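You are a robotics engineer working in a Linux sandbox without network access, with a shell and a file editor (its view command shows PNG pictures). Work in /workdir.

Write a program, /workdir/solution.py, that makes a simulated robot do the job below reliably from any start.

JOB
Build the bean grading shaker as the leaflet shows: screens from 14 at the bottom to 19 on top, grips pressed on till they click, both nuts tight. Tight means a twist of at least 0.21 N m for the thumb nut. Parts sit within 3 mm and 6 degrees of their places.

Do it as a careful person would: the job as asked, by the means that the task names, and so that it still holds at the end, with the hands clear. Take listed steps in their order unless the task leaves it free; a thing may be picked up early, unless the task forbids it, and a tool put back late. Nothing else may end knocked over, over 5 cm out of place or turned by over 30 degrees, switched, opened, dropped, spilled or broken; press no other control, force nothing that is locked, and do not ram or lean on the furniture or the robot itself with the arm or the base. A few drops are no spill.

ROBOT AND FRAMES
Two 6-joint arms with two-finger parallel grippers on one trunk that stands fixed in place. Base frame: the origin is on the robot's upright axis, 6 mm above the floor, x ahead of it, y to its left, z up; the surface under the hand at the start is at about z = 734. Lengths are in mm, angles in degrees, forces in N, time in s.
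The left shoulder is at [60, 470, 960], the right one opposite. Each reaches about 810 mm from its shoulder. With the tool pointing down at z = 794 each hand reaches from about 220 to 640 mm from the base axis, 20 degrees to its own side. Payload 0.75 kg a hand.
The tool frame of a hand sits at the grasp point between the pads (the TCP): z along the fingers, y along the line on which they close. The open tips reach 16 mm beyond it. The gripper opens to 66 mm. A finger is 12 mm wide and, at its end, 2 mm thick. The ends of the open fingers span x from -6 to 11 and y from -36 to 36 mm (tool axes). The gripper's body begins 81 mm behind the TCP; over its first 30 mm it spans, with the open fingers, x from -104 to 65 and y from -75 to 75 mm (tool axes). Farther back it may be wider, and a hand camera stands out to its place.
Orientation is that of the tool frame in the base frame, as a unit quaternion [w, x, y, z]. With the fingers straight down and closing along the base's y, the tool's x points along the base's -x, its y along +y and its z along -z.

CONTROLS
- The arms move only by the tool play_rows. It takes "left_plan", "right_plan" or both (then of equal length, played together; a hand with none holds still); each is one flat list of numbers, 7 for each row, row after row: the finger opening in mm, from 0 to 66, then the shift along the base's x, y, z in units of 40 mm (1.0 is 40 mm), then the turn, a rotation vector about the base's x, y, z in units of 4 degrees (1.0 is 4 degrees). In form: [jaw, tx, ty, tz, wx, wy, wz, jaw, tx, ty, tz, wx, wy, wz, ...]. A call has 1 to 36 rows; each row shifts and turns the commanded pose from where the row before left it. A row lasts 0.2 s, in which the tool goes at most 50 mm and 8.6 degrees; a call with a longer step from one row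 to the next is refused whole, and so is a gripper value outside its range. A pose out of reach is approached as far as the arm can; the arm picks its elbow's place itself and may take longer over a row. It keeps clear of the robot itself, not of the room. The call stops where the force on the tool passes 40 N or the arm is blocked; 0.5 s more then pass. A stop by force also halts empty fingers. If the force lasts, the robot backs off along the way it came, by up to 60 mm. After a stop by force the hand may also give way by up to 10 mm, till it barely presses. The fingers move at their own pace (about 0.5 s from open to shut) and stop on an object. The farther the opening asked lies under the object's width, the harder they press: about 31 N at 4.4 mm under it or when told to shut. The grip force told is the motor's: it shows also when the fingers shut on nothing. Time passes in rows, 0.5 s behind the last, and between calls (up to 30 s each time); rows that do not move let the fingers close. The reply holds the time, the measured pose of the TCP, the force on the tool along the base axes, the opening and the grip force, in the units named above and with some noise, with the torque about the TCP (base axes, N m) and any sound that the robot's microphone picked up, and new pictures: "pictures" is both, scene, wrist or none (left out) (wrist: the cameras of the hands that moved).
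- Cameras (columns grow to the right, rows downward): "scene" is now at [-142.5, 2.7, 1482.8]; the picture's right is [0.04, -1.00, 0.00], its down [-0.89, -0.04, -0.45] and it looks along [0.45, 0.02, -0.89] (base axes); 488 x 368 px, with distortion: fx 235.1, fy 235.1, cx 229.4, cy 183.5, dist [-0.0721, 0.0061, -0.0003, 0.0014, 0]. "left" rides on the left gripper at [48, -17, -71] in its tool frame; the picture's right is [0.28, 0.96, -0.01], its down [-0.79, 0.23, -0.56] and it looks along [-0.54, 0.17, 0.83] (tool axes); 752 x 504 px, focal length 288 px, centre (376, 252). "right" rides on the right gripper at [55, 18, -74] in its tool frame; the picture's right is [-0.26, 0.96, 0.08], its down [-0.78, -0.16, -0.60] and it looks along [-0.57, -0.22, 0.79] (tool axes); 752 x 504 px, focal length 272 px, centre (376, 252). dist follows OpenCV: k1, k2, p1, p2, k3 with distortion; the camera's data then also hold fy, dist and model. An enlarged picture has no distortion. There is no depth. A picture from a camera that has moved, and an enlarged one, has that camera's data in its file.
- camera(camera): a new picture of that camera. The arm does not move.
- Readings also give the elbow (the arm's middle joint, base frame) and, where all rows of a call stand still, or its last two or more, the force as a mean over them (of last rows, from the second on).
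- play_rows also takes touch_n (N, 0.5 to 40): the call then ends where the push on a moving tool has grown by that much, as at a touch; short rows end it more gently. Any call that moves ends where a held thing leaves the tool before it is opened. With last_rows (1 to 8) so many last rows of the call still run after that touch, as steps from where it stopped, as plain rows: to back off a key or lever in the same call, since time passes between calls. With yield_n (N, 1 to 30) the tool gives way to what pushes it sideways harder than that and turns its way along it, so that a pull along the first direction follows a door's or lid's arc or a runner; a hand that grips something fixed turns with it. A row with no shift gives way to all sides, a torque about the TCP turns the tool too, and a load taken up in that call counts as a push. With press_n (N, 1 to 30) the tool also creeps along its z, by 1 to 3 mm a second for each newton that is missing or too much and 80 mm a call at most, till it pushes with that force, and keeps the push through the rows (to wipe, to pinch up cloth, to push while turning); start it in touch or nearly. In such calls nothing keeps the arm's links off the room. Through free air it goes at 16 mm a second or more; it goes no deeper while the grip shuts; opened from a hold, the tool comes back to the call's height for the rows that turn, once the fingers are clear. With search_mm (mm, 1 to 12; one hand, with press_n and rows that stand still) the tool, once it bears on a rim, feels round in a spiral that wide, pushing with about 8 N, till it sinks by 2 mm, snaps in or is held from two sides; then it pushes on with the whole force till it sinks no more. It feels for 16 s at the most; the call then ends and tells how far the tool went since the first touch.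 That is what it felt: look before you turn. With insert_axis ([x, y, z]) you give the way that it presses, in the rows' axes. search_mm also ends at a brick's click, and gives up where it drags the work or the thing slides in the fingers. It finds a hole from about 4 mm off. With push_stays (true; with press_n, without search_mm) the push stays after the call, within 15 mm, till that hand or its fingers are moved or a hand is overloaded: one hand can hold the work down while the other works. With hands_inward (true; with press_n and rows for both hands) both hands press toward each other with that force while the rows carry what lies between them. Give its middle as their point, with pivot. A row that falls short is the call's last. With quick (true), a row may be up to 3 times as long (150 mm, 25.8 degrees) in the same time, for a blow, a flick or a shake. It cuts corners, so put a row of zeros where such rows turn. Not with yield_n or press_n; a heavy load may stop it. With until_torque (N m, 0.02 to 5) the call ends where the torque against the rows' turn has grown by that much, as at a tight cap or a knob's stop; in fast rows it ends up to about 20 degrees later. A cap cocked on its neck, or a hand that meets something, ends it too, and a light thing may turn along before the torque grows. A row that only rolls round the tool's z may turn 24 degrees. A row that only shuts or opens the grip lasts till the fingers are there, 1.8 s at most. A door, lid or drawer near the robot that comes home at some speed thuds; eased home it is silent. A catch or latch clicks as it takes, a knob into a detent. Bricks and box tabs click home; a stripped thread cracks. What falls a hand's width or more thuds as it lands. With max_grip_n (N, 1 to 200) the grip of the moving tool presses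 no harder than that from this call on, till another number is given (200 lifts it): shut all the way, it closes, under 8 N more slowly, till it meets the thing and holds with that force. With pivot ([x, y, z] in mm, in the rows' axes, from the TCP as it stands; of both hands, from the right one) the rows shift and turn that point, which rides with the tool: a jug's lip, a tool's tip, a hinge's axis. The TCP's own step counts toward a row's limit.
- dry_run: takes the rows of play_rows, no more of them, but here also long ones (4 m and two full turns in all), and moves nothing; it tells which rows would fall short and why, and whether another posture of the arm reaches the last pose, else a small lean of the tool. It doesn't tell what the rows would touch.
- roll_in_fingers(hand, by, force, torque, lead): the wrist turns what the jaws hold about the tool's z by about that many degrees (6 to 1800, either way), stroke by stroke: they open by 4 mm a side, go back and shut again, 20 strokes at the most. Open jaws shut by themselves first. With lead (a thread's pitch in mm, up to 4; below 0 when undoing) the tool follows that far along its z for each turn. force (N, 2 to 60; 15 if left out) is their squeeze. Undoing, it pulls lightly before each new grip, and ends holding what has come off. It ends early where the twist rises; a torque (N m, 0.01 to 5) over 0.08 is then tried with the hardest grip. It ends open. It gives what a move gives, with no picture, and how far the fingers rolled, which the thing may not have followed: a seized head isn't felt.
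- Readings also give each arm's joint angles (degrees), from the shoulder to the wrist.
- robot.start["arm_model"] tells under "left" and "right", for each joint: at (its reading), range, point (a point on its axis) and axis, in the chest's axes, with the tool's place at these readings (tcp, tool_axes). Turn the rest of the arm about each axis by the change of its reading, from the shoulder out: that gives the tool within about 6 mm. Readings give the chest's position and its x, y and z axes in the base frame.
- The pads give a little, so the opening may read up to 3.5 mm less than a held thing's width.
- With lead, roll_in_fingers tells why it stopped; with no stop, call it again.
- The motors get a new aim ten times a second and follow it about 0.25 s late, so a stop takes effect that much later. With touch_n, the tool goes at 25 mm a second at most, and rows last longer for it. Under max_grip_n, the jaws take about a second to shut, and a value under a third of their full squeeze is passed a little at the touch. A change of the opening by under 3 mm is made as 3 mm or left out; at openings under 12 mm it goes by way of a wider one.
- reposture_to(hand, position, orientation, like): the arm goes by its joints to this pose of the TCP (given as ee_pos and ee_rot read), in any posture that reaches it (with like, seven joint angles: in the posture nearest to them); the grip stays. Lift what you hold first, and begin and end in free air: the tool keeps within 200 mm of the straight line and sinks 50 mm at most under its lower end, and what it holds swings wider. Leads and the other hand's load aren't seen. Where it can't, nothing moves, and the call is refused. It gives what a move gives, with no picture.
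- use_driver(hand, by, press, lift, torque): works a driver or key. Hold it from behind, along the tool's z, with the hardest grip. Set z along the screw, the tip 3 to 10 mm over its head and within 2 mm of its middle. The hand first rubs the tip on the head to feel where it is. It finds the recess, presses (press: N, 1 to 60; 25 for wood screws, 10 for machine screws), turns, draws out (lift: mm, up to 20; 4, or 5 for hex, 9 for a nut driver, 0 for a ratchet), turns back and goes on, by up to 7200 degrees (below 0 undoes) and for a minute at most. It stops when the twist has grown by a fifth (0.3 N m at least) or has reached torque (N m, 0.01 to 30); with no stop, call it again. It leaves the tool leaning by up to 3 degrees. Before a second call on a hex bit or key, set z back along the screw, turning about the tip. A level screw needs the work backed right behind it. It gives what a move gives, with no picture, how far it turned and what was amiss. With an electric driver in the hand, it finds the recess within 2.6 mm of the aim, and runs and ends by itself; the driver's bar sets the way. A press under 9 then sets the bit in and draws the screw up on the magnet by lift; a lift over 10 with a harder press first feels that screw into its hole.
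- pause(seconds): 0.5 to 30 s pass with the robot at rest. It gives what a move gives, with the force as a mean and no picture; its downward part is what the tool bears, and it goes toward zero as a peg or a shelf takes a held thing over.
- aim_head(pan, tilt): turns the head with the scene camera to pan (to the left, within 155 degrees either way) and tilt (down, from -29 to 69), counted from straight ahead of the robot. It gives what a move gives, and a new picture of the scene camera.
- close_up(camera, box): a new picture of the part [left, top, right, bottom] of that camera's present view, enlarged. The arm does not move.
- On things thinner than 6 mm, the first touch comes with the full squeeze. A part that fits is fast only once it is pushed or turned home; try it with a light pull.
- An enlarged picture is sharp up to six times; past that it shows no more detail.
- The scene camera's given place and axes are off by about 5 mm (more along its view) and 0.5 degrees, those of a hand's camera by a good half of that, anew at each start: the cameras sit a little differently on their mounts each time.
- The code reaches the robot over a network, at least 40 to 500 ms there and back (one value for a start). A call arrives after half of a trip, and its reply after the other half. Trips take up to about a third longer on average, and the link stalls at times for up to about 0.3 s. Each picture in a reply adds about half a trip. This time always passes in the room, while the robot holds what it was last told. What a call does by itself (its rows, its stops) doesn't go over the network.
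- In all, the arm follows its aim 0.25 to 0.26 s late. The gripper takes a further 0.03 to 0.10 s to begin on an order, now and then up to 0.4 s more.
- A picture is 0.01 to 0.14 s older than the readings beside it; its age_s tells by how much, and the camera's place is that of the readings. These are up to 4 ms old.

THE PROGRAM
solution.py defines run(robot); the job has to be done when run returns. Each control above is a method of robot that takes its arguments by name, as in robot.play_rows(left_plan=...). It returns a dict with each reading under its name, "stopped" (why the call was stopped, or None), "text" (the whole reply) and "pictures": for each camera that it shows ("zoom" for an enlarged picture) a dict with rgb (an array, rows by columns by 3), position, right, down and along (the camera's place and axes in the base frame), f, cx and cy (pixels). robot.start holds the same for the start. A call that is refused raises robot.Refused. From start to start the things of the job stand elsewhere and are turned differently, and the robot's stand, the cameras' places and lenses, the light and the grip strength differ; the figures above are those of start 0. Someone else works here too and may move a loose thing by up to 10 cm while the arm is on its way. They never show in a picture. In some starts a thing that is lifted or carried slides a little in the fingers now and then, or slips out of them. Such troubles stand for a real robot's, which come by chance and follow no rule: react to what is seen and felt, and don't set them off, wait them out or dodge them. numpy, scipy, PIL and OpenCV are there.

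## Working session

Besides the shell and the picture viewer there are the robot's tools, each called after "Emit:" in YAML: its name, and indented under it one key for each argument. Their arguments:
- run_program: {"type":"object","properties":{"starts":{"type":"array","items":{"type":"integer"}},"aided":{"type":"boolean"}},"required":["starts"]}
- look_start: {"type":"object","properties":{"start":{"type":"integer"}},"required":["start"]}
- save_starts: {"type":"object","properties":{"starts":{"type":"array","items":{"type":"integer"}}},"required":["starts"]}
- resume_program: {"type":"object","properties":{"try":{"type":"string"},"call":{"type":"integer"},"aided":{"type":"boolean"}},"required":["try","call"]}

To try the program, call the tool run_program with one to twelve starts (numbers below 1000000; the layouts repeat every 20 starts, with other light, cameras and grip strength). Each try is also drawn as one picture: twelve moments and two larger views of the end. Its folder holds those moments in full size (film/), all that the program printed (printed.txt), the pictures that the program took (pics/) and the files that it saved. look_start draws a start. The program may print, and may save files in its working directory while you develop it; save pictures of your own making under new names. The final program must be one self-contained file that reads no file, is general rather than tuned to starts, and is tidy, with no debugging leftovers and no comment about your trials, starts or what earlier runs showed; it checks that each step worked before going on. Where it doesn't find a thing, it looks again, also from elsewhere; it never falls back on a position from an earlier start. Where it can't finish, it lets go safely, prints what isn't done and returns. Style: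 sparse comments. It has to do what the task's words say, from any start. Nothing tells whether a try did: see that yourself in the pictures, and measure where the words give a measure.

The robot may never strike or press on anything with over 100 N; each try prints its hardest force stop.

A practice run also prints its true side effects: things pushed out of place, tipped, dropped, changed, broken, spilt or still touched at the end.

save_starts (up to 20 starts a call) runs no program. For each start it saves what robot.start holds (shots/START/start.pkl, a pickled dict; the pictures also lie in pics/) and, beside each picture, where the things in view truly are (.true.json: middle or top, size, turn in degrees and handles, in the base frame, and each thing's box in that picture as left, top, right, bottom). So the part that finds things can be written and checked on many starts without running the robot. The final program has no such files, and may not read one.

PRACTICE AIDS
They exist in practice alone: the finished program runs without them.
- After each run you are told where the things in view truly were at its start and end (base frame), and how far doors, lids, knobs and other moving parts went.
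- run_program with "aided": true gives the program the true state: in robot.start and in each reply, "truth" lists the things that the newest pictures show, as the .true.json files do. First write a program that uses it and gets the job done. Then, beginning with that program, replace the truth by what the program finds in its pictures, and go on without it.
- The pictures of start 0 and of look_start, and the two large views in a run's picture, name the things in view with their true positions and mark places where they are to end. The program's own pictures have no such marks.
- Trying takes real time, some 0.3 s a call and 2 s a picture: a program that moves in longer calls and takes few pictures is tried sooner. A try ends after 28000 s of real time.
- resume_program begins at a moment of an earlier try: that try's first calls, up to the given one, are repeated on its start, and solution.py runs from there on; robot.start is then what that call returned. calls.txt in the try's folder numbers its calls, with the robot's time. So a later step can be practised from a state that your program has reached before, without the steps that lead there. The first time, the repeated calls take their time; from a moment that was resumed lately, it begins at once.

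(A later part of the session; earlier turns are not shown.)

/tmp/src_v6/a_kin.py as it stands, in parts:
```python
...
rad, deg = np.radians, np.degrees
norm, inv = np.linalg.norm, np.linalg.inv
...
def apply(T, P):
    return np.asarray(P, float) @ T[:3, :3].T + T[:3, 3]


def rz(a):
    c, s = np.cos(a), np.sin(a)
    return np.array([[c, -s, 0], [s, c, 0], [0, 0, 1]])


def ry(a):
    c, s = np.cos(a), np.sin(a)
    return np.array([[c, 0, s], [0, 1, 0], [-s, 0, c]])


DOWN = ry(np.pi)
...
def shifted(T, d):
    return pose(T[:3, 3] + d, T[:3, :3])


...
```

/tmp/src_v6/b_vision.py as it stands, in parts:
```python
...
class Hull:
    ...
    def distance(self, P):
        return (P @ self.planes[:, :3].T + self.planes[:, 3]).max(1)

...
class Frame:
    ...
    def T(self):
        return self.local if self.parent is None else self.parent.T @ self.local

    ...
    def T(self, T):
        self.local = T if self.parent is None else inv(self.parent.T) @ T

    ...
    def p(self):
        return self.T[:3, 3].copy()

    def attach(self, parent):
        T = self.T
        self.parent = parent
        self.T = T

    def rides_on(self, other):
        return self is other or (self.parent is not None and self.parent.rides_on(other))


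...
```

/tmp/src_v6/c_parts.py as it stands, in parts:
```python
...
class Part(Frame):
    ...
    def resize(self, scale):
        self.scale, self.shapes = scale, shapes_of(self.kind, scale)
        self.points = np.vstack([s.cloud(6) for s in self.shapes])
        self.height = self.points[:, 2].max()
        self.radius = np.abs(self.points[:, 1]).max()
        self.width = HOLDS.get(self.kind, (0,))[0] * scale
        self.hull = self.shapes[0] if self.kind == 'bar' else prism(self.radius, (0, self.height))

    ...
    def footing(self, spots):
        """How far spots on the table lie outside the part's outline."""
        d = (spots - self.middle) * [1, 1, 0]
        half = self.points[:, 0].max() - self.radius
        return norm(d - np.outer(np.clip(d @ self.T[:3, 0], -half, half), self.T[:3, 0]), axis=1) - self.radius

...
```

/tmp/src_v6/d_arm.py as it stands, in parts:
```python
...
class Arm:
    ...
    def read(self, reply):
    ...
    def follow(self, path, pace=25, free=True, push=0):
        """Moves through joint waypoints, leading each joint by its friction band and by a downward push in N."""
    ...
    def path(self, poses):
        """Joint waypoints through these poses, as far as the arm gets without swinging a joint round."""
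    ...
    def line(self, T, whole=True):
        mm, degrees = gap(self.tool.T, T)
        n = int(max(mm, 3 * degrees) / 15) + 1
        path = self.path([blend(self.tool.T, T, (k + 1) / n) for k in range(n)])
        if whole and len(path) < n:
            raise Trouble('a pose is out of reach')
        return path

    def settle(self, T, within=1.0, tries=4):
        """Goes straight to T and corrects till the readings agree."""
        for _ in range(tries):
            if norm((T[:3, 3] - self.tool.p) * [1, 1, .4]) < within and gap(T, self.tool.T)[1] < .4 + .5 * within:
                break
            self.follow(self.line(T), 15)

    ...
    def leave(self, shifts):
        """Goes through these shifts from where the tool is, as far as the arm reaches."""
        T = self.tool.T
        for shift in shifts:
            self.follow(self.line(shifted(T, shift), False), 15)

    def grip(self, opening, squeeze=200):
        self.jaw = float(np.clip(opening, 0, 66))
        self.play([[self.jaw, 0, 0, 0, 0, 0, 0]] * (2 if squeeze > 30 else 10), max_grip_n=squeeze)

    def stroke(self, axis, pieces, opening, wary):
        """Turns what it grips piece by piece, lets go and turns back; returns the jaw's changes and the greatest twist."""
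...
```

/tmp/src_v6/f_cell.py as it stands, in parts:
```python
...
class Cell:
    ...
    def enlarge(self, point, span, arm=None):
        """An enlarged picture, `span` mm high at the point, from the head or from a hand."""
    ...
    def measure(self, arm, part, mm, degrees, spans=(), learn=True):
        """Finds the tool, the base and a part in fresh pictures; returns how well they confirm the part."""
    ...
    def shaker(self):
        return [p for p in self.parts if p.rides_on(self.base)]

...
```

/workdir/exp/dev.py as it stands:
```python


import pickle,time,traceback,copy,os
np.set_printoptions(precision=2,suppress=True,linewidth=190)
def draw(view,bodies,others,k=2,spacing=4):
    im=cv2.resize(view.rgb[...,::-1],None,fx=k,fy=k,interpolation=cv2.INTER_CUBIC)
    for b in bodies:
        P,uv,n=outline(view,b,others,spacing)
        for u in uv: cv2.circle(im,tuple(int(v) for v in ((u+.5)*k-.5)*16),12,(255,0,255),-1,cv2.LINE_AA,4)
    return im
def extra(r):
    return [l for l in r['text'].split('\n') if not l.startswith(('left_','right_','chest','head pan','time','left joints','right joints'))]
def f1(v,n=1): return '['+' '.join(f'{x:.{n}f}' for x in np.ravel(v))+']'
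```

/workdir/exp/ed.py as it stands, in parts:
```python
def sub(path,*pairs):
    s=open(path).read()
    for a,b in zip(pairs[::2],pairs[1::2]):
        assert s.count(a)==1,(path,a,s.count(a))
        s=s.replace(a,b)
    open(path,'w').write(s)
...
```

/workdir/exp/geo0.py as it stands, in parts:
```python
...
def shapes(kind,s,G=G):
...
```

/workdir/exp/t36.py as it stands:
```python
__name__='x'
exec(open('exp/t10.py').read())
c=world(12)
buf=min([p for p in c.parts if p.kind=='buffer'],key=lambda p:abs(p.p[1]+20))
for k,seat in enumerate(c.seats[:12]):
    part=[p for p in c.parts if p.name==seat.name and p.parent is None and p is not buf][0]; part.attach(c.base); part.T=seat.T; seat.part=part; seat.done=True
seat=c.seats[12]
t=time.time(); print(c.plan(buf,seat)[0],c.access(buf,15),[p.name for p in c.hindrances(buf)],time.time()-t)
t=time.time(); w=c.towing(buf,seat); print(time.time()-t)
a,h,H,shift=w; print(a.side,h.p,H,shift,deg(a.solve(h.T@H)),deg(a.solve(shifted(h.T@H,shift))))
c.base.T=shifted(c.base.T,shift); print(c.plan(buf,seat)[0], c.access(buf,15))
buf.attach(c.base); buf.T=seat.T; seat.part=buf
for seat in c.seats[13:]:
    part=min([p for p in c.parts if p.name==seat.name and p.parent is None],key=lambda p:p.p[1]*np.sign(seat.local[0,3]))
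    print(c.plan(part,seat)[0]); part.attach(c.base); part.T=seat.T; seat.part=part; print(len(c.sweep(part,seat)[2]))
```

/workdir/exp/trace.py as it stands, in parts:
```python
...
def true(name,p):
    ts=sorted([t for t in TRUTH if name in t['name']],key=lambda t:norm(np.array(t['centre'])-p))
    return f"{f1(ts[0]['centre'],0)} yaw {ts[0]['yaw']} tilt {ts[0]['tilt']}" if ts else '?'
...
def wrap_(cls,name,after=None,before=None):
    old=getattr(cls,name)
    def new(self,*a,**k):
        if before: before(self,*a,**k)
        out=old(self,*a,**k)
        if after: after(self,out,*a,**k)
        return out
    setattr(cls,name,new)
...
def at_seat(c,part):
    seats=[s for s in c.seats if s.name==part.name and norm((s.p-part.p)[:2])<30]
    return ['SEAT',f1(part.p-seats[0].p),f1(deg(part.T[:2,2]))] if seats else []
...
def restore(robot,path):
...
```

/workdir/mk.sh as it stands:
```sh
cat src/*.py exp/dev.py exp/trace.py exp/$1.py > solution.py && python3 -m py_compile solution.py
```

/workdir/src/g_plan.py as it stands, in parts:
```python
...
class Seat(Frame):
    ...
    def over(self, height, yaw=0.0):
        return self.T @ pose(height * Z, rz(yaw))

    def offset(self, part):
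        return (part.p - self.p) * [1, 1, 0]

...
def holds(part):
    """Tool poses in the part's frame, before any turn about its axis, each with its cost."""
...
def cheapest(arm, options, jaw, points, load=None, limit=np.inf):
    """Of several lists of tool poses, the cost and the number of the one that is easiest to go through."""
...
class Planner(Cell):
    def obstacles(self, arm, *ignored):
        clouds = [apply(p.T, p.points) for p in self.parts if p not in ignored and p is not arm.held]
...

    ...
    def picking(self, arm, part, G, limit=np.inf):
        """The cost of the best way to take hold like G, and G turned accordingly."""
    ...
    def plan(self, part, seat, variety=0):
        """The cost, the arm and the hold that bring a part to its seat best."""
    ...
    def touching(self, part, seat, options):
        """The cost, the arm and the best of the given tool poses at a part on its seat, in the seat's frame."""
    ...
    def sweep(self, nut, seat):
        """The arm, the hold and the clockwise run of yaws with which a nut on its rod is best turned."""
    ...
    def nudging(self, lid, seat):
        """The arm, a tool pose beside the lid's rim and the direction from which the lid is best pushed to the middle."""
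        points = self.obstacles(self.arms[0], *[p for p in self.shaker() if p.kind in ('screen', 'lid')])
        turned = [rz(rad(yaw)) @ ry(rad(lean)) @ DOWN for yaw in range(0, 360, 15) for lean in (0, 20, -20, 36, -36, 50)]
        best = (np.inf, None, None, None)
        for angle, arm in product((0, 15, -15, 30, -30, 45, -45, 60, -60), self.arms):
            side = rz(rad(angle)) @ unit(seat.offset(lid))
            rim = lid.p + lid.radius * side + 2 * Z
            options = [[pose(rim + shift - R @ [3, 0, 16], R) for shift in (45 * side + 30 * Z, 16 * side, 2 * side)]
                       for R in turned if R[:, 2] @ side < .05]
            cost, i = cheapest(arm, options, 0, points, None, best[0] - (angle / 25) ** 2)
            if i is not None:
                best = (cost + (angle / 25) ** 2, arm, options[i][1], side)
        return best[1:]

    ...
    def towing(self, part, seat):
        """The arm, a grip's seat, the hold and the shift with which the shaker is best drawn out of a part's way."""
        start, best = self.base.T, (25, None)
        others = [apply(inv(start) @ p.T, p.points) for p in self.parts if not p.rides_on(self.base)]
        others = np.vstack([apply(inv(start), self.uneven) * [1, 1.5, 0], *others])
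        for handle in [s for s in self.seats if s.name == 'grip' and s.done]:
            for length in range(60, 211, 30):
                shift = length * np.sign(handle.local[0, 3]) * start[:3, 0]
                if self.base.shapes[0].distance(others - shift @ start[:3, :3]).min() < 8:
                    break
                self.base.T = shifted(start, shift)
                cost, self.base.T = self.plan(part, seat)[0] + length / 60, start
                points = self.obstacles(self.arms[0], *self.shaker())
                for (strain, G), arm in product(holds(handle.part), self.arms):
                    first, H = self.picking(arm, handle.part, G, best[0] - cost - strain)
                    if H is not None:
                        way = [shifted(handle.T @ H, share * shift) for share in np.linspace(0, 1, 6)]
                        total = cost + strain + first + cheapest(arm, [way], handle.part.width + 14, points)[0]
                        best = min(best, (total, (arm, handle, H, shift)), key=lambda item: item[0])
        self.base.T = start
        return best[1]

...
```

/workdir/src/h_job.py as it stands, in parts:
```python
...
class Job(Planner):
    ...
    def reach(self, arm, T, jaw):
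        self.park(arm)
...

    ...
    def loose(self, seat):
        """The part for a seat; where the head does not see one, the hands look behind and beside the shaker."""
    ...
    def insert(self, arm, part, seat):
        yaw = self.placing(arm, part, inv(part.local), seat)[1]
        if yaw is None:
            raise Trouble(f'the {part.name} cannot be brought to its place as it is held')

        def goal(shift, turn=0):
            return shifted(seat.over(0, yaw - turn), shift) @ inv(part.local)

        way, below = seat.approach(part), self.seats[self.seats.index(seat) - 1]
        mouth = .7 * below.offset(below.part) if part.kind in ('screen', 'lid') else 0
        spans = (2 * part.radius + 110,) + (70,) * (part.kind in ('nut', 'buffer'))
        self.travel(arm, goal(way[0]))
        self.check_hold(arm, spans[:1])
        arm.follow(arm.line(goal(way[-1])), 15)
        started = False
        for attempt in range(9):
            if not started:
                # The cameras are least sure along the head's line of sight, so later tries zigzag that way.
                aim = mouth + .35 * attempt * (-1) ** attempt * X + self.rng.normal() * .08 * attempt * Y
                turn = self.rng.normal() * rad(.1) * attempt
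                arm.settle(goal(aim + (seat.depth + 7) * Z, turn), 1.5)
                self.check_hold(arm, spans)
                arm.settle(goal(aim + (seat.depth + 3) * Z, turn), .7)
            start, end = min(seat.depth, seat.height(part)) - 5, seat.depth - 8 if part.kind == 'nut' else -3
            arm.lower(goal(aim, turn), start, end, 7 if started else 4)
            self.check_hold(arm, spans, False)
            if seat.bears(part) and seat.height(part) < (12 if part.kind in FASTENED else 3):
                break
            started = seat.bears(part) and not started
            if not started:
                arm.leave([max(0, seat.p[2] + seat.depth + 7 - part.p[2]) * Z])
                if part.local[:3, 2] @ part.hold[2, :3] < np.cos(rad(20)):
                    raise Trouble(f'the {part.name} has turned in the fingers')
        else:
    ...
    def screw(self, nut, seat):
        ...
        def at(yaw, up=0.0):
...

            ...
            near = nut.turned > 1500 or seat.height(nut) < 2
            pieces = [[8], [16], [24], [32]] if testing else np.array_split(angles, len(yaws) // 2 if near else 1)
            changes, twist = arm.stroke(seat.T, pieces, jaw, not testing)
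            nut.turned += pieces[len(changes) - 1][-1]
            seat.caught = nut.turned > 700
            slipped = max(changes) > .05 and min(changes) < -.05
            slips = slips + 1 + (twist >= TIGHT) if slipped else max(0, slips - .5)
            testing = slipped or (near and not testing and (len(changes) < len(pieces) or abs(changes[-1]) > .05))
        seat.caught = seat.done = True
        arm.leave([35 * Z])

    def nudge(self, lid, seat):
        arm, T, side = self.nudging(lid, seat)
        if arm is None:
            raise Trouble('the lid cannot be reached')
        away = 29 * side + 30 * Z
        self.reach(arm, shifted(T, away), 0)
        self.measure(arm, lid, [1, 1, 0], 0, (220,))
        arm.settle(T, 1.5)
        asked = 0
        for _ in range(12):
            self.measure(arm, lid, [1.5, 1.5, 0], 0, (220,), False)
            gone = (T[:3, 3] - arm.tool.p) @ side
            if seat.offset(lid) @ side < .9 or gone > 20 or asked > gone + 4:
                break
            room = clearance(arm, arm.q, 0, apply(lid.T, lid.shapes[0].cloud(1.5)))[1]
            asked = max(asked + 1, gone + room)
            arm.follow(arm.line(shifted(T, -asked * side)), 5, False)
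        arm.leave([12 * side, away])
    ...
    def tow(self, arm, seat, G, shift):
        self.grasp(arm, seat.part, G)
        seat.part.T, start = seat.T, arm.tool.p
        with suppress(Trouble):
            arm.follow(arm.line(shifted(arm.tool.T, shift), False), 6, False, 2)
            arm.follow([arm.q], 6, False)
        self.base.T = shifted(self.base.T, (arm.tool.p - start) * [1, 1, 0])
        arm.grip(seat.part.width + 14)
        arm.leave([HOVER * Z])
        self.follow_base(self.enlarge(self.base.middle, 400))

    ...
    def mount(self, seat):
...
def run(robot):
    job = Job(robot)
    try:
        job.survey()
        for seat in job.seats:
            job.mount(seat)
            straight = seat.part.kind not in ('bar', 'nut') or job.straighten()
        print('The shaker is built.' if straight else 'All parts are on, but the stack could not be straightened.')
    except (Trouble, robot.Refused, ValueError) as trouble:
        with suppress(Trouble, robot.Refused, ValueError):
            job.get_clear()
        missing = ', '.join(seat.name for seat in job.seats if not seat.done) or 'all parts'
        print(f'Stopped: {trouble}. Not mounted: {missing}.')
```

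```bash
cd /workdir && awk -F'[# ]' '($2>=648 && $2<=680)' runs/031_start32/log.txt | cut -c1-150; cat > /tmp/p.py <<'E'
exec(open('exp/ed.py').read())
sub('src/g_plan.py',
'''self.plan(part, seat)[0] + length / 60, start''','''self.plan(part, seat)[0] + length / 100 + abs(self.base.p[1]) / 20, start''',
'''        turned = [rz(rad(yaw)) @ ry(rad(lean)) @ DOWN for yaw in range(0, 360, 15) for lean in (0, 20, -20, 36, -36, 50)]
''','''        leans = (0, 20, -20, 36, -36, 50, -50, -68)
        turned = [rz(rad(yaw)) @ ry(rad(lean)) @ DOWN for yaw in range(0, 360, 15) for lean in leans]
''')
sub('src/h_job.py',
'''        seat.part.T, start = seat.T, arm.tool.p
        with suppress(Trouble):
            arm.follow(arm.line(shifted(arm.tool.T, shift), False), 6, False, 2)
            arm.follow([arm.q], 6, False)
''','''        seat.part.T, start, goal = seat.T, arm.tool.p, shifted(arm.tool.T, shift)
        with suppress(Trouble):
            arm.follow(arm.line(goal, False), 4, False)
            lag = start + shift - arm.tool.p
            arm.follow(arm.line(shifted(goal, lag.clip(-30, 30) * [1, 1, 0]), False), 4, False)
            arm.follow([arm.q], 4, False)
''',
'''        mouth = .7 * below.offset(below.part) if part.kind in ('screen', 'lid') else 0
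''','''        mouth = .7 * below.offset(below.part) if part.kind in ('screen', 'lid') else .5 * X * (part.kind == 'bar')
''',
'''                arm.settle(goal(aim + (seat.depth + 3) * Z, turn), .7)
''','''                arm.settle(goal(aim + (seat.depth + 3) * Z, turn), .7)
            else:
                aim, turn = mouth + .2 * (aim - mouth), turn / 2
''',
'''straight = seat.part.kind not in ('bar', 'nut') or''','''straight = seat.part.kind not in ('bar', 'buffer', 'nut') or''')
E
python3 /tmp/p.py; export OPENBLAS_NUM_THREADS=1; python3 exp/t36.py; sh exp/plan_all.sh
```

```text
#648   base [0.1 0.1 0] 0.88
#648 SITS False [] [591 -26 748] yaw -86.0 tilt 0
#648 PICK [581 -21] r 40
#650 see 1.00 tool [0.3 0 0.5][0.1 0.1 0] part [0.2 0.1 0][0 0 0] base [-0.1 0] 
#652 see 1.00 tool [0.4 0.1 0][-0.1 -0.1 -0.1] part [0.9 0 0][0 0 0] base [-0.2 0] 
#654  push 0 miss [1.2 -1.1 2.0][-0.2 -0.2 -0.1] F [-7 -6 4] t6 0.03 w 39.6
#655  push 0 miss [2.8 1.5 7.3][0.5 -0.5 0.1] F [-4 -4 5] t6 0.05 w 39.6
#655 TROUBLE the way to the buffer is blocked <grasp<pick<bring<mount<run
#664   base [0.3 0 0] 0.89
#664 SITS False [] [591 -26 748] yaw -86.0 tilt 0
#664 PICK [582 -21] r 40
#667 see 1.00 tool [1.0 0 0.6][0.2 0.1 -0.1] part [0.2 0.2 0][0 0 0] base [-0.2 0] 
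#669 see 0.99 tool [0.1 -0.2 -0.3][0 0 0] part [0 -0.3 0][0 0 0] base [0 0.1] 
#670  push 0 miss [1.1 0.5 4.3][0.3 -0.7 0.2] F [-6 -6 4] t6 -0.08 w 39.6
#671  push 0 miss [0.9 0.5 1.1][0.1 -0.2 0.1] F [-8 -8 4] t6 -0.03 w 39.6
#672  push 0 miss [0.1 -0.5 0.6][0 -0.1 -0.1] F [4 4 3] t6 -0.07 w 39.6
#674  settle 2 [0.3 0 2.2][0.3 0 -0.3] q [42 63 51 -19 29 27] b 0.2
#675  shut 18.8 3.9
#677 see 1.00 tool [0 0 0][0 0 0] part [0.6 -0.4 0.3][0 -0.5 0] base [0 0] 
#680 see 1.00 tool [0.9 0 -0.1][0.2 -0.1 -0.2] part [0.2 -0.1 -0.1][0.4 -0.6 0] base [1.0 -0.1] SEAT [0.6 0.8 58.7] [-1.0 -0.3] 
inf 15 ['base'] 0.532146692276001
2.802377700805664
right [ 527.56 -155.86  754.45] [[-0.72  0.   -0.69  8.74]
 [ 0.    1.    0.    0.  ]
 [ 0.69  0.   -0.72 40.46]
 [ 0.    0.    0.    1.  ]] [  40.33 -175.42   -0.  ] [18.79 52.26 69.48 50.26 63.98 70.28] [-0.54 54.64 64.57 43.7  77.9  60.24]
2.8205155842207237 3.367525973701207
inf
13
0.8227303423702076
16
20 . [12 r>474,-450] . . sc:l+52 5.7 . sc:r-40 4.6 . sc:l+52 4.4 . . ba:r-40 4.8 . . nu:l+48 4.1 . N r30 r60 r15 r0 r0 r0 r15 r0 16s 5s 8890
21 . [inf r>361,-368] . . . . . . . . . . . . . . N r30 l0 l30 l0 l0 r0 r15 r15 13s 3s 5978
2 [8 l>352,402] . [inf r>255,-300] . . . . . . . . . . . . . . N l30 l0 l30 l0 l0 l0 r15 r0 16s 7s 9336
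3 [7 l>424,358] . . . . . . . . . . . . . . . N l30 l0 l15 l0 l0 r0 r30 r0 13s 5s 8973
4 . . . sc:l+52 5.6 . . . sc:l+56 5.9 . . . . . nu:l+48 4.4 . N r30 r60 r15 r0 r0 r0 r30 r0 18s 7s 9665
5 . . . . . . . . . . . . . . . N r30 l30 l15 l0 l0 r0 r15 r0 13s 5s 12411
7 . [8 r>344,-298] . . . . . . . . . . . . . . N l30 l15 l15 l0 l0 l0 r30 r0 13s 5s 7406
8 . [inf r>431,-296] . . . . . . . . . . . . . . N r30 l15 l15 l0 l0 r0 r30 r0 15s 4s 6310
9 . [inf r>529,-275] . . sc:l-48 4.2 . sc:l+56 4.1 . sc:l+56 4.2 . . . . . . . N l45 l0 l30 l0 l0 r0 r15 r15 14s 5s 7813
26 . . . . . . . . . . . . . . . N l30 l0 l30 l0 l0 r0 r15 r0 11s 4s 3337
34 . . . . . . sc:l+56 6.9 . . . . . . . nu:r+44 4.5 N l30 l0 l30 l0 l0 l0 l15 l60 16s 6s 3620
10 . . . . . . . . . . [7 r>396,-208] . . . . . N l30 l15 l15 l0 l0 l0 r30 r0 14s 5s 7712
11 . [inf r>348,-454] . . [8 l>424,44] . . sc:r+64 7.5 . [6 l>382,72] . . . . bu:l+48 6.8 . [5 l>326,114] . . N r15 r60 r15 r0 r0 r0 r30 r0 33s 8s 9161
12 gr:l-48 5.3 . . [6 l>340,170] . . sc:l+56 6.3 . [6 l>382,128] . . . ba:l+52 5.1 buf:NONE . . . N l45 l15 r30 r0 r0 r0 r15 r60 30s 4s 7217
13 . . . . . . . . . . . . . . . N r30 l0 l30 l0 l0 r0 r15 r15 10s 5s 7332
15 . gr:r+60 5.8 . . . . sc:l-48 4.9 . . . ba:l-44 5.3 . . . . N l15 l0 l30 l0 l0 l0 l15 l60 16s 7s 8414
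16 . . . . . . . . . . [7 l>368,226] . . . . . N l15 l0 l15 l0 l0 l0 r15 r60 14s 6s 9246
17 gr:l+60 4.6 . . [5 l>354,86] . . sc:l+56 4.9 . sc:l+56 4.1 . . . . . . . N r15 l15 r30 l0 r0 r0 r15 r15 19s 6s 10038
18 [5 l>395,316] . . . . . . . . . . ba:l+52 4.6 . . . . N r30 l0 l15 l0 l0 r0 r30 r15 13s 5s 6986
19 [7 l>486,322] . [inf r>406,-339] . . . . sc:l+48 4.6 . . . . ba:l+52 6.2 . . . . N r30 l60 l15 l0 r0 r0 r30 r0 20s 5s 8938
```

```bash
cd /workdir && export OPENBLAS_NUM_THREADS=1; cat > /tmp/v.py <<'E'
s=open('exp/t36.py').read(); exec(s[:s.index('t=time.time()')])
start=c.base.T
others = [apply(inv(start) @ p.T, p.points) for p in c.parts if not p.rides_on(c.base)]
others = np.vstack([apply(inv(start), c.uneven) * [1, 1.5, 0], *others])
for L in (60,90,120,150,180):
    d=c.base.shapes[0].distance(others+L*X); print(L,d.min(),others[d.argmin()])
h=c.seats[0]; shift=-150*start[:3,0]; points = c.obstacles(c.arms[0], *c.shaker())
for (strain, G), arm in product(holds(h.part), c.arms):
    first,H=c.picking(arm,h.part,G)
    if H is not None: print(arm.side,strain,first,cheapest(arm, [[shifted(h.T @ H, share * shift) for share in np.linspace(0, 1, 6)]], h.part.width + 14, points)[0])
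print(c.touching(h.part,h,holds(h.part))[:2])
E
python3 /tmp/v.py
```

```text
60 0.0 [-110.17  -58.14   -0.  ]
90 0.0 [-110.17  -58.14   -0.  ]
120 0.0 [-110.17  -58.14   -0.  ]
150 0.0 [-110.17  -58.14   -0.  ]
180 0.0 [-110.17  -58.14   -0.  ]
left 0.128 6.967209897312648 inf
left 0.288 1.6921389247961867 1.4922710053902974
left 0.512 1.7116249323906843 inf
left 0.8 1.7824175035913723 inf
left 0.8 5.0652408695602835 0.1937255818575329
left 0.968 0.22744826329343104 3.4262731372285584
left 0.968 2.06117690236509 0.21790507834791942
left 1.152 0.0 3.426460424863785
right 1.152 8.627039592776448 inf
left 1.152 0.27426910885817807 7.621653103896233e-06
left 1.352 0.0 0.053292715228186786
right 1.352 7.773161168815604 inf
left 1.568 0.8811368129706977 inf
right 1.568 7.2835220859148855 inf
left 1.568 0.0 0.8373819291538895
right 1.568 7.124019394354018 inf
left 1.8 0.010108289954595786 0.8520657303447822
right 1.8 6.68029520607533 inf
left 2.048 0.5960330912354038 0.9250841336181773
right 2.048 6.529963180382596 inf
(np.float64(0.8560997347173429), <x.Arm object at 0x7fd10cee2f90>)
```

```bash
cd /workdir && export OPENBLAS_NUM_THREADS=1; cat > /tmp/p.py <<'E'
exec(open('exp/ed.py').read())
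sub('src/g_plan.py',
'''apply(inv(start), self.uneven) * [1, 1.5, 0], *others])''','''apply(inv(start), self.uneven[self.base.footing(self.uneven) > 30]) * [1, 1.5, 0], *others])''')
E
python3 /tmp/p.py; python3 exp/t36.py; awk 'length>122{print FILENAME": "FNR": "length}' src/*.py
```

```text
inf 15 ['base'] 0.6133723258972168
3.2006821632385254
right [ 527.56 -155.86  754.45] [[-0.72  0.   -0.69  8.74]
 [ 0.    1.    0.    0.  ]
 [ 0.69  0.   -0.72 40.46]
 [ 0.    0.    0.    1.  ]] [  40.33 -175.42   -0.  ] [18.79 52.26 69.48 50.26 63.98 70.28] [-0.54 54.64 64.57 43.7  77.9  60.24]
2.8205155842207237 3.367525973701207
inf
13
0.8227303423702076
16
src/b_vision.py: 184: 124
src/d_arm.py: 214: 123
```

```bash
cd /workdir && export OPENBLAS_NUM_THREADS=1; cat > /tmp/v2.py <<'E'
__name__='x'
exec(open('/workdir/exp/t34.py').read())
c=restore(None,'/workdir/runs/031_start32/step12.pkl'); seat=c.seats[12]; part=c.loose(seat)
start=c.base.T
others = apply(inv(start), c.uneven[c.base.footing(c.uneven)>30]) * [1, 1.5, 0]
for L in (60,90,120,150,180):
    d=c.base.shapes[0].distance(others+L*X); print(L,others[d<8])
print(c.towing(part,seat)[3])
E
python3 /tmp/v2.py; sed -i 's/apply(inv(start), c.uneven)/apply(inv(start), c.uneven[c.base.footing(c.uneven)>30])/; s/others\[d.argmin()\]/others[d<8]/' /tmp/v.py; python3 /tmp/v.py | head -12
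```

```text
60 []
90 []
120 []
150 []
180 []
[-33.46 146.22  -0.  ]
60 3.9175040385913746 [[-138.51  -62.22   -0.  ]]
90 3.9175040385913746 [[-138.51  -62.22   -0.  ]]
120 3.9175040385913746 [[-138.51  -62.22   -0.  ]]
150 3.9175040385913746 [[-138.51  -62.22   -0.  ]]
180 3.9175040385913746 [[-138.51  -62.22   -0.  ]]
left 0.128 6.967209897312648 inf
left 0.288 1.6921389247961867 1.4922710053902974
left 0.512 1.7116249323906843 inf
left 0.8 1.7824175035913723 inf
left 0.8 5.0652408695602835 0.1937255818575329
left 0.968 0.22744826329343104 3.4262731372285584
left 0.968 2.06117690236509 0.21790507834791942
```

```bash
cd /workdir && sed -i 's/self.base.footing(self.uneven) > 30/self.base.footing(self.uneven) > 45/' src/g_plan.py; ls runs/031_start32/pics | wc -l; ls runs/031_start32/pics | tail -5; ls runs/031_start32/*.jpg | tail -42 | xargs -n1 basename | tr '\n' ' '; awk -F'[# ]' '($2>=1110 && $2<=1140)' runs/031_start32/log.txt | cut -c1-170
```

```text
860
972_right.png
985_right.json
985_right.png
993_right.json
993_right.png
o0526.jpg o0541.jpg o0546.jpg o0553.jpg o0558.jpg o0564.jpg o0573.jpg o0583.jpg o0599.jpg o0603.jpg o0611.jpg o0621.jpg o0624.jpg o0626.jpg o0680.jpg o0685.jpg o0696.jpg o0706.jpg o0741.jpg o0745.jpg o0752.jpg o0758.jpg o0876.jpg o0983.jpg o0986.jpg o0989.jpg o0992.jpg o0995.jpg o0998.jpg o1001.jpg o1004.jpg o1007.jpg o1010.jpg o1013.jpg o1016.jpg o1042.jpg o1047.jpg o1054.jpg o1060.jpg o1136.jpg r0095.jpg survey.jpg #1110 see 0.99 tool [-0.1 0.1 -0.3][0.1 0 0] part [-0.1 -0.1 -0.5][-0.2 0 0] base [0.1 0] SEAT [-0.1 -0.1 2.1] [0 0.2] [546 -280 1014] yaw 104.0 tilt 0
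#1111  settle 1 [-0.2 -0.8 -0.4][0.1 0.1 -0.1] q [15 35 46 16 97 -76] b 0.4
#1112  shut 25.6 8.7
#1113  shut 25.0 31.6
#1114  push 4 miss [-0.3 0.7 -0.5][-0.1 0.1 0.4] F [-16 -7 0] t6 0.05 w 25.0
#1116  stroke 1 wary [0] 0.05 [2 2]~[2.3 3.0]
#1117 see 0.99 tool [0.2 -0.1 0][-0.1 -0.1 0] part [-0.1 -0.1 -0.4][-0.2 0 0] base [-0.1 0.1] SEAT [-0.1 -0.1 1.7] [0 0.2] [547 -280 1013] yaw -33.0 tilt 0
#1118  shut 26.0 5.8
#1119  shut 25.2 32.4
#1120  push 4 miss [-0.5 -0.2 -0.7][0 0.3 0.3] F [19 6 8] t6 0.03 w 25.2
#1121  push 4 miss [-0.7 0 -0.8][-0.2 0.3 0.5] F [19 6 8] t6 0.01 w 25.2
#1122  push 4 miss [-0.8 0.2 -0.8][0 0 0.2] F [16 6 8] t6 -0.02 w 25.2
#1123 NOTE play_rows ['stopped in row 7 (right hand): the held thing left the tool; the commanded pose is now the measured one'] [25.0, [548.3, -282.2, 1023.0]]
#1123 TROUBLE stopped in row 7 (right hand): the held thing left the tool; the comma <play<follow<stroke<screw<mount
#1133   base [0.1 0 0] 0.96
#1133 SWEEP r 16 15
#1136 see 0.99 tool [-0.2 -0.1 -1.0][0.1 -0.1 -0.2] part [0.2 -0.2 0.7][-0.2 -0.2 0] base [-0.1 0] SEAT [0.1 -0.3 2.4] [-0.2 0.3] [546 -279 1013] yaw -84.0 tilt 0
#1138 see 0.98 tool [0.3 0.1 0.2][0 -0.1 0] part [0 0 -0.6][-0.2 0 0] base [-0.1 -0.1] SEAT [0 0 1.8] [0 0.2] [546 -279 1013] yaw -84.0 tilt 0
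#1140  settle 2 [0.2 -0.4 -0.1][0.1 -0.2 -0.1] q [15 34 47 16 97 -76] b 0.4
```

```bash
cd /workdir && ls runs/031_start32/pics/*.png | xargs -n1 basename | sort -n | awk -F_ '$1>1040' | tr '\n' ' '; python3 - <<'E'
import cv2,glob,numpy as np,os
fs=sorted([f for f in glob.glob('runs/031_start32/pics/*_right.png') if int(os.path.basename(f).split('_')[0])>1105],key=lambda f:int(os.path.basename(f).split('_')[0]))
ims=[]
for f in fs:
    im=cv2.imread(f)[170:370,270:490]; im=cv2.resize(im,None,fx=1.4,fy=1.4,interpolation=cv2.INTER_CUBIC); cv2.putText(im,os.path.basename(f)[:4],(3,14),0,.5,(255,255,255),1); ims.append(im)
ims=ims[:16]+[0*ims[0]]*(16-len(ims))
cv2.imwrite('/tmp/m.jpg',np.vstack([np.hstack(ims[i:i+4]) for i in range(0,16,4)]))
E
```

```text
1041_right.png 1042_zoom.png 1044_right.png 1045_zoom.png 1047_right.png 1048_zoom.png 1051_right.png 1052_zoom.png 1054_right.png 1055_zoom.png 1057_right.png 1058_zoom.png 1060_right.png 1061_zoom.png 1063_right.png 1064_zoom.png 1066_right.png 1067_zoom.png 1069_right.png 1070_zoom.png 1072_right.png 1073_zoom.png 1075_right.png 1076_zoom.png 1080_zoom.png 1081_zoom.png 1082_zoom.png 1083_zoom.png 1084_zoom.png 1085_zoom.png 1086_zoom.png 1087_zoom.png 1089_right.png 1091_right.png 1099_right.png 1101_right.png 1102_zoom.png 1105_right.png 1106_zoom.png 1107_zoom.png 1112_right.png 1113_zoom.png 1114_zoom.png 1119_right.png 1120_zoom.png 1122_right.png 1132_right.png 1138_right.png 1144_right.png 1151_right.png 1158_right.png 1165_right.png 1172_right.png 1179_right.png 1190_zoom.png 1191_zoom.png 1192_zoom.png 1193_zoom.png 1194_zoom.png 1195_zoom.png 1198_right.png 1199_zoom.png 1201_right.png 1215_right.png 1225_right.png 1235_right.png 1245_right.png 1258_right.png 1272_right.png 1284_right.png 1294_right.png 1301_right.png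 1312_right.png 1323_zoom.png 1324_zoom.png 1325_zoom.png 1326_zoom.png 1327_zoom.png 1328_zoom.png 1329_zoom.png 1330_zoom.png 1331_zoom.png 1332_zoom.png 1333_zoom.png 1334_zoom.png 1335_zoom.png 1336_zoom.png 1337_zoom.png 1338_zoom.png 1339_zoom.png 
```

View /tmp/m.jpg

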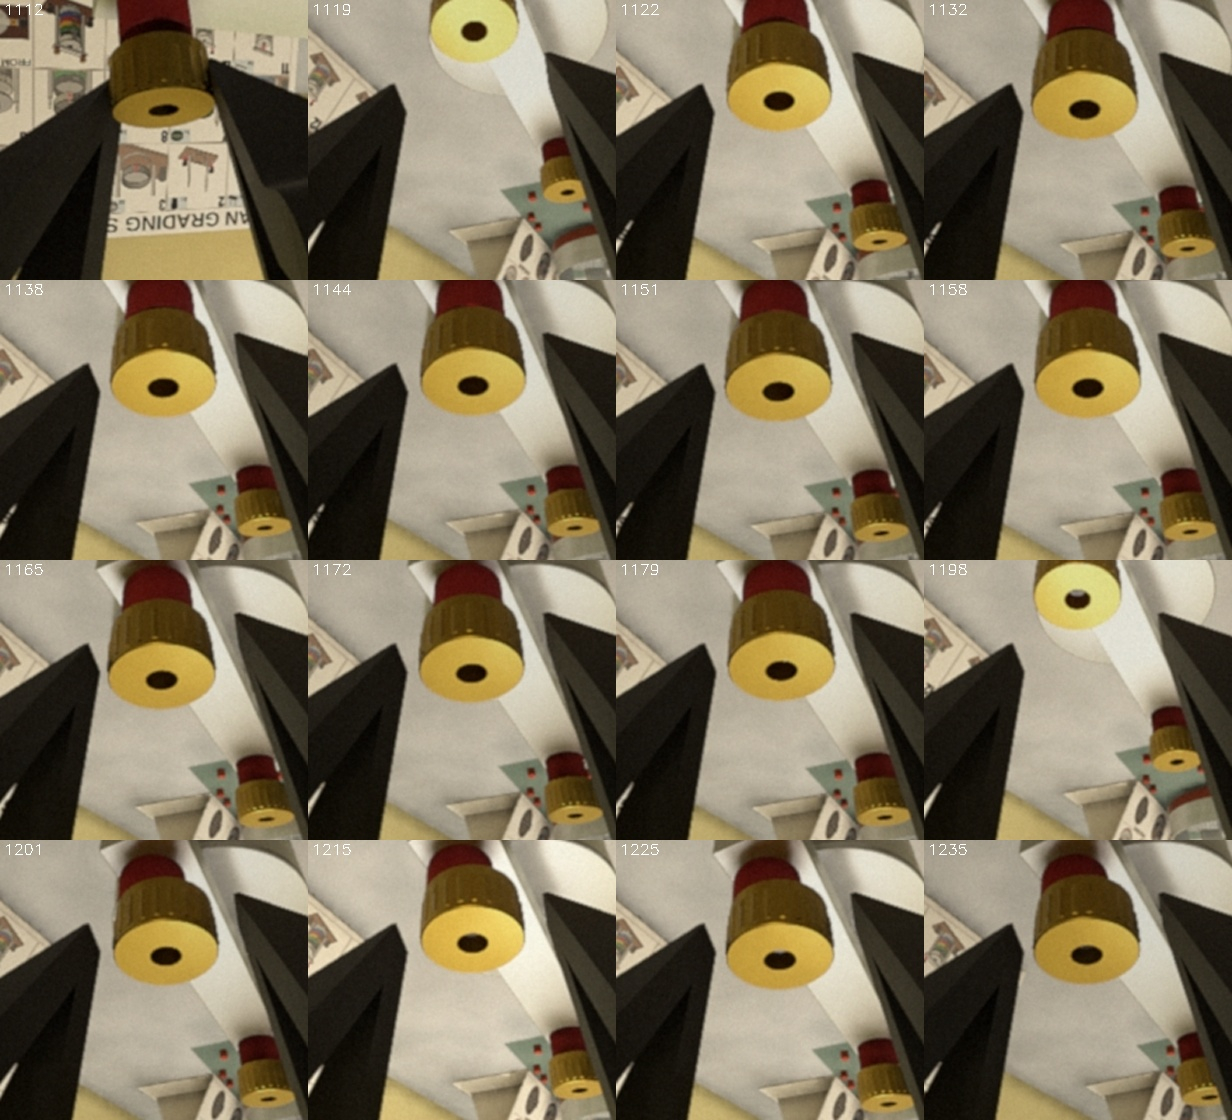

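```bash
cd /workdir && sed -n '1118,1130p' runs/031_start32/calls.txt | cut -c1-420; grep -l "left the tool" runs/0[23]*/log.txt | while read f; do grep -H "TROUBLE.*left the tool" $f | sed -E 's/TROUBLE.*comma//' | cut -c1-100; done
```

```text
1118 2054.9 s play_rows
1119 2056.5 s play_rows
1120 2058.6 s play_rows
1121 2060.7 s play_rows
1122 2062.9 s play_rows
1123 2065.0 s play_rows
1124 2066.7 s play_rows
1125 2067.7 s reposture_to
1126 2069.4 s play_rows
1127 2072.7 s play_rows
1128 2072.9 s close_up
1129 2073.3 s close_up
1130 2073.6 s close_up
runs/022_start22/log.txt:#695  <play<follow<screw<bring<mount
runs/022_start22/log.txt:#717 n <play<follow<leave<pick<bring
runs/022_start34/log.txt:#752  <play<follow<screw<bring<mount
runs/023_start22/log.txt:#854 TROUBLE stopped in row 25 (right hand): the held thing left the tool; 
runs/025_start24/log.txt:#995 TROUBLE stopped in row 22 (right hand): the held thing left the tool; 
runs/025_start24/log.txt:#1476 TROUBLE stopped in row 28 (right hand): the held thing left the tool;
runs/025_start24/log.txt:#1498 TROUBLE stopped in row 14 (right hand): the held thing left the tool;
runs/025_start24/log.txt:#1519 TROUBLE stopped in row 30 (right hand): the held thing left the tool;
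runs/025_start24/log.txt:#1540 TROUBLE stopped in row 14 (right hand): the held thing left the tool;
runs/025_start24/log.txt:#1553 TROUBLE stopped in row 16 (right hand): the held thing left the tool;
runs/025_start24/log.txt:#1567 TROUBLE stopped in row 11 (right hand): the held thing left the tool;
runs/025_start24/log.txt:#1594 TROUBLE stopped in row 12 (right hand): the held thing left the tool;
runs/025_start24/log.txt:#1623 TROUBLE stopped in row 10 (right hand): the held thing left the tool;
runs/025_start24/log.txt:#1669 TROUBLE stopped in row 32 (right hand): the held thing left the tool;
runs/025_start24/log.txt:#1773 TROUBLE stopped in row 29 (right hand): the held thing left the tool;
runs/025_start31/log.txt:#812 TROUBLE stopped in row 20 (right hand): the held thing left the tool; 
runs/025_start31/log.txt:#832 TROUBLE stopped in row 20 (right hand): the held thing left the tool; 
runs/025_start31/log.txt:#854 TROUBLE stopped in row 20 (right hand): the held thing left the tool; 
runs/025_start31/log.txt:#877 TROUBLE stopped in row 23 (right hand): the held thing left the tool; 
runs/025_start31/log.txt:#931 TROUBLE stopped in row 20 (right hand): the held thing left the tool; 
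runs/028_start33/log.txt:#268 n <play<follow<leave<pick<bring
runs/030_start37/log.txt:#216 n <play<follow<travel<insert<bring
runs/031_start32/log.txt:#1123  <play<follow<stroke<screw<mount
runs/031_start33/log.txt:#443  <play<follow<leave<pick<bring
```

```bash
cd /workdir && cat > /tmp/p.py <<'E'
exec(open('exp/ed.py').read())
sub('src/h_job.py',
'''        seat.caught = seat.done = True
        arm.leave([35 * Z])

    def nudge(''','''        seat.caught = seat.done = True
        self.tuck(arm, self.seats[self.seats.index(seat) - 2], [at(yaw) @ G for yaw in yaws])
        arm.leave([35 * Z])

    def tuck(self, arm, seat, poses):
        """Pinches a buffer back under its nut where it has been squeezed aside."""
        for _ in range(3):
            arm.settle(poses[0], 2)
            self.measure(arm, seat.part, [2.5, 2.5, 0], 0, (130,), False)
            offset = seat.offset(seat.part)
            if norm(offset) < 2.4:
                break
            last = np.argmax([abs(T[:3, 1] @ offset) for T in poses])
            arm.follow(arm.path(poses[:last + 1]))
            arm.settle(shifted(poses[last], -9 * Z))
            for opening, squeeze in ((0, 7), (0, 200), (arm.jaw, 200)):
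                arm.grip(opening, squeeze)
            arm.follow(arm.path(poses[last::-1]))

    def nudge(''')
E
python3 /tmp/p.py; cat exp/e12.py | head -20; cat > exp/e20.py <<'E'
def run(robot):
    c=restore(robot,'/workdir/runs/031_start32/step14.pkl')
    for a in c.arms: a.read(robot.start); a.aim=None
    seat=c.seats[14]; nut=[p for p in c.parts if p.kind=='nut' and p.parent is None][0]
    nut.attach(c.base); nut.T=seat.over(1.7); nut.turned=1300; seat.part=nut; seat.caught=True
    wrap_(Cell,'measure',lambda c,o,a,p,*x,**k:p.kind=='buffer' and print(o,at_seat(c,p),true('buffer',p.middle),true('nut',p.middle)))
    c.mount(seat)
    cv2.imwrite('end.jpg',c.enlarge(c.base.middle,330).rgb[...,::-1])
E
sh mk.sh e20
```

```text
def run(robot):
    c=restore(robot,'/workdir/runs/025_start35/step14.pkl')
    c.straighten()
    c.mount(c.seats[14]); c.straighten()
    log(stamp(),'END',f'(t{c.robot.t:.0f} w{time.time()-T00:.0f})')
    cv2.imwrite('end.jpg',c.enlarge(c.base.middle,330).rgb[...,::-1])
```

Emit:
resume_program:
  try: "031_start32"
  call: 1133
  aided: true

```text
start 32: the program ran to its end; ended at 2383 s after 134 calls; force stops 0; side effects: none; picture: runs/032_start32/film.png
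truly, at the start (base frame, mm): catch pan middle [369.0, 100.0, 758.0], turned -73.0 degrees; blue grading screen middle [599.0, 156.0, 758.0], turned -78.0 degrees; red grading screen middle [580.0, -354.0, 758.0], turned -91.0 degrees; yellow grading screen middle [490.0, 118.0, 758.0], turned -68.0 degrees; green grading screen middle [649.0, -108.0, 758.0], turned -63.0 degrees; black grading screen middle [428.0, 242.0, 758.0], turned -50.0 degrees; white grading screen middle [651.0, -240.0, 758.0], turned -108.0 degrees; shaker lid middle [463.0, -298.0, 756.0], turned -84.0 degrees; clamp bar middle [386.0, -45.0, 755.0], turned 93.0 degrees; rubber buffer middle [591.0, -26.0, 748.0], turned -86.0 degrees; rubber buffer middle [537.0, -218.0, 748.0], turned 107.0 degrees; thumb nut middle [521.0, 345.0, 748.0], turned -8.0 degrees; shaker grip middle [308.0, 265.0, 755.0], turned 18.0 degrees; thumb nut middle [702.0, -403.0, 748.0], turned 4.0 degrees; shaker grip middle [507.0, -426.0, 755.0], turned -77.0 degrees; stirring paddle middle [294.0, 333.0, 768.0], turned -94.0 degrees
truly, at the end (base frame, mm): catch pan middle [532.0, -216.0, 776.0], turned -126.0 degrees; blue grading screen middle [532.0, -215.0, 802.0], turned 109.0 degrees; red grading screen middle [532.0, -215.0, 829.0], turned -46.0 degrees; yellow grading screen middle [532.0, -214.0, 855.0], turned -3.0 degrees; green grading screen middle [533.0, -213.0, 882.0], turned -114.0 degrees; black grading screen middle [533.0, -213.0, 908.0], turned 68.0 degrees; white grading screen middle [534.0, -214.0, 935.0], turned -124.0 degrees; shaker lid middle [534.0, -215.0, 959.0], turned 153.0 degrees; clamp bar middle [533.0, -216.0, 982.0], turned 103.0 degrees; rubber buffer middle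 [550.0, -277.0, 996.0], turned -146.0 degrees; rubber buffer middle [518.0, -154.0, 996.0], turned 64.0 degrees; thumb nut middle [517.0, -154.0, 1011.0], turned 49.0 degrees; shaker grip middle [510.0, -121.0, 782.0], turned 108.0 degrees; thumb nut middle [546.0, -280.0, 1011.0], turned -15.0 degrees; shaker grip middle [554.0, -313.0, 782.0], turned 140.0 degrees; stirring paddle middle [361.0, 444.0, 768.0], turned -77.0 degrees
1.0 ['SEAT', '[3.7 2.3 0]', '[0 0]'] [550 -277 996] yaw -146.0 tilt 2 [546 -280 1011] yaw -15.0 tilt 0
1.0 ['SEAT', '[3.7 2.3 0]', '[0 0]'] [550 -277 996] yaw -146.0 tilt 2 [546 -280 1011] yaw -15.0 tilt 0
1.0 ['SEAT', '[3.7 2.3 0]', '[0 0]'] [550 -277 996] yaw -146.0 tilt 2 [546 -280 1011] yaw -15.0 tilt 0
```

```bash
cd /workdir; tail -22 runs/032_start32/log.txt | cut -c1-190; ls runs/032_start32/*.jpg; cp $(ls runs/032_start32/o*.jpg | tail -1) /tmp/m.jpg
```

```text
#1116  stroke 4 TEST [-0.4 0 0.3 0.1] 0.36 [1 2]~[2.7 2.5]
#1117 see 0.99 tool [0.1 0 0][-0.1 0 0] part [0.1 -0.1 0][-0.1 0 0] base [0 0] SEAT [0.1 -0.1 -0.5] [0 0.1] [546 -280 1011] yaw -12.0 tilt 0
#1118  shut 26.2 5.6
#1119  shut 25.4 31.3
#1120  push 4 miss [-0.4 -1.3 -0.5][0 0.3 0.5] F [21 5 8] t6 0.16 w 25.3
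#1121  push 4 miss [-0.7 -1.6 -0.7][-0.3 0.2 0.9] F [18 5 8] t6 0.23 w 25.0
#1122  push 4 miss [-1.3 -1.7 -0.7][-0.4 0.1 1.2] F [16 4 8] t6 0.30 w 25.1
#1123  push 4 miss [-1.0 -1.1 -0.9][-0.4 0.4 0.9] F [15 5 8] t6 0.27 w 25.4
#1125  stroke 4 TEST [-0.1 -0.3 0.1 0.3] 0.30 [1 2]~[2.8 2.5]
#1128 see 1.00 tool [-0.5 0.1 -0.3][0 0 0] part [3.7 2.3 0][0 0 0] base [0 -0.1] SEAT [3.7 2.3 0] [0 0] 
#1131  settle 2 [0.1 -0.4 1.1][0.1 -0.2 0.2] q [27 33 52 -15 93 72] b 0.2
#1132  shut 27.0 8.0
#1133  shut 26.5 33.1
#1137 see 1.00 tool [0.2 0 0][0 0 0.1] part [0 0.1 0][0 0 0] base [0.2 -0.1] SEAT [3.7 2.3 0] [0 0] 
#1139  settle 1 [-0.5 0.1 -0.7][0 0.2 0] q [27 33 52 -15 93 72] b 0.2
#1140  shut 27.1 7.9
#1141  shut 26.5 32.2
#1145 see 1.00 tool [0.3 0.2 -0.1][0 0 0] part [0.1 0 0][0 0 0] base [0 0] SEAT [3.7 2.3 0] [0 0] 
#1148  settle 2 [-0.3 -0.5 0.8][-0.1 0 -0.2] q [27 33 52 -15 93 73] b 0.2
#1149  shut 27.1 6.7
#1150  shut 26.4 33.3
#1160   base [-0.2 0 0] 0.97
runs/032_start32/end.jpg
runs/032_start32/o1031.jpg
runs/032_start32/o1128.jpg
runs/032_start32/o1137.jpg
runs/032_start32/o1145.jpg
```

View /tmp/m.jpg

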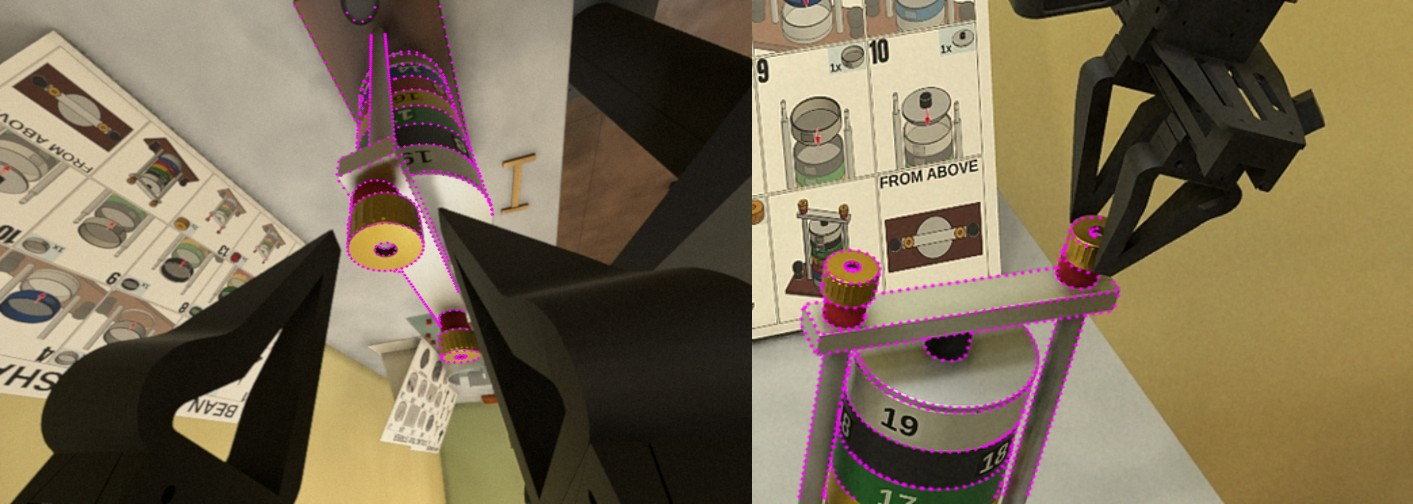

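```bash
cd /workdir && cat > exp/e21.py <<'E'
def run(robot):
    c=restore(robot,'/workdir/runs/031_start32/step14.pkl')
    for a in c.arms: a.read(robot.start); a.aim=None
    seat=c.seats[14]; nut=[p for p in c.parts if p.kind=='nut' and p.parent is None][0]
    nut.attach(c.base); nut.T=seat.over(1.7); nut.turned=1300; seat.part=nut; seat.caught=True
    wrap_(Cell,'measure',lambda c,o,a,p,*x,**k:p.kind=='buffer' and print(o,at_seat(c,p),true('buffer',p.middle),true('nut',p.middle)))
    arm,G,yaws=c.sweep(nut,seat); b=c.seats[12]
    c.reach(arm,seat.over(31,yaws[0])@G,nut.width+13)
    c.measure(arm, nut, [.5, .5, 2], [1, 1, 0], (130,))
    poses=[seat.over(1.7,y)@G for y in yaws]
    c.tuck(arm,b,poses)
    c.measure(arm,b.part,[2.5,2.5,0],0,(130,),False)
    off=b.offset(b.part)
    if norm(off)>2:
        last = np.argmax([abs(T[:3, 1] @ off) for T in poses])
        arm.follow(arm.path(poses[:last + 1])); arm.settle(shifted(poses[last], -9 * Z)); arm.grip(0,7); arm.grip(0)
        print(arm.stroke(seat.T,[[-10],[-20],[-30]],39,False))
        arm.follow(arm.path(poses[last::-1]))
        c.measure(arm,b.part,[2.5,2.5,0],0,(130,),False)
    arm.leave([35*Z])
E
sh mk.sh e21
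```

```text
(no output)
```

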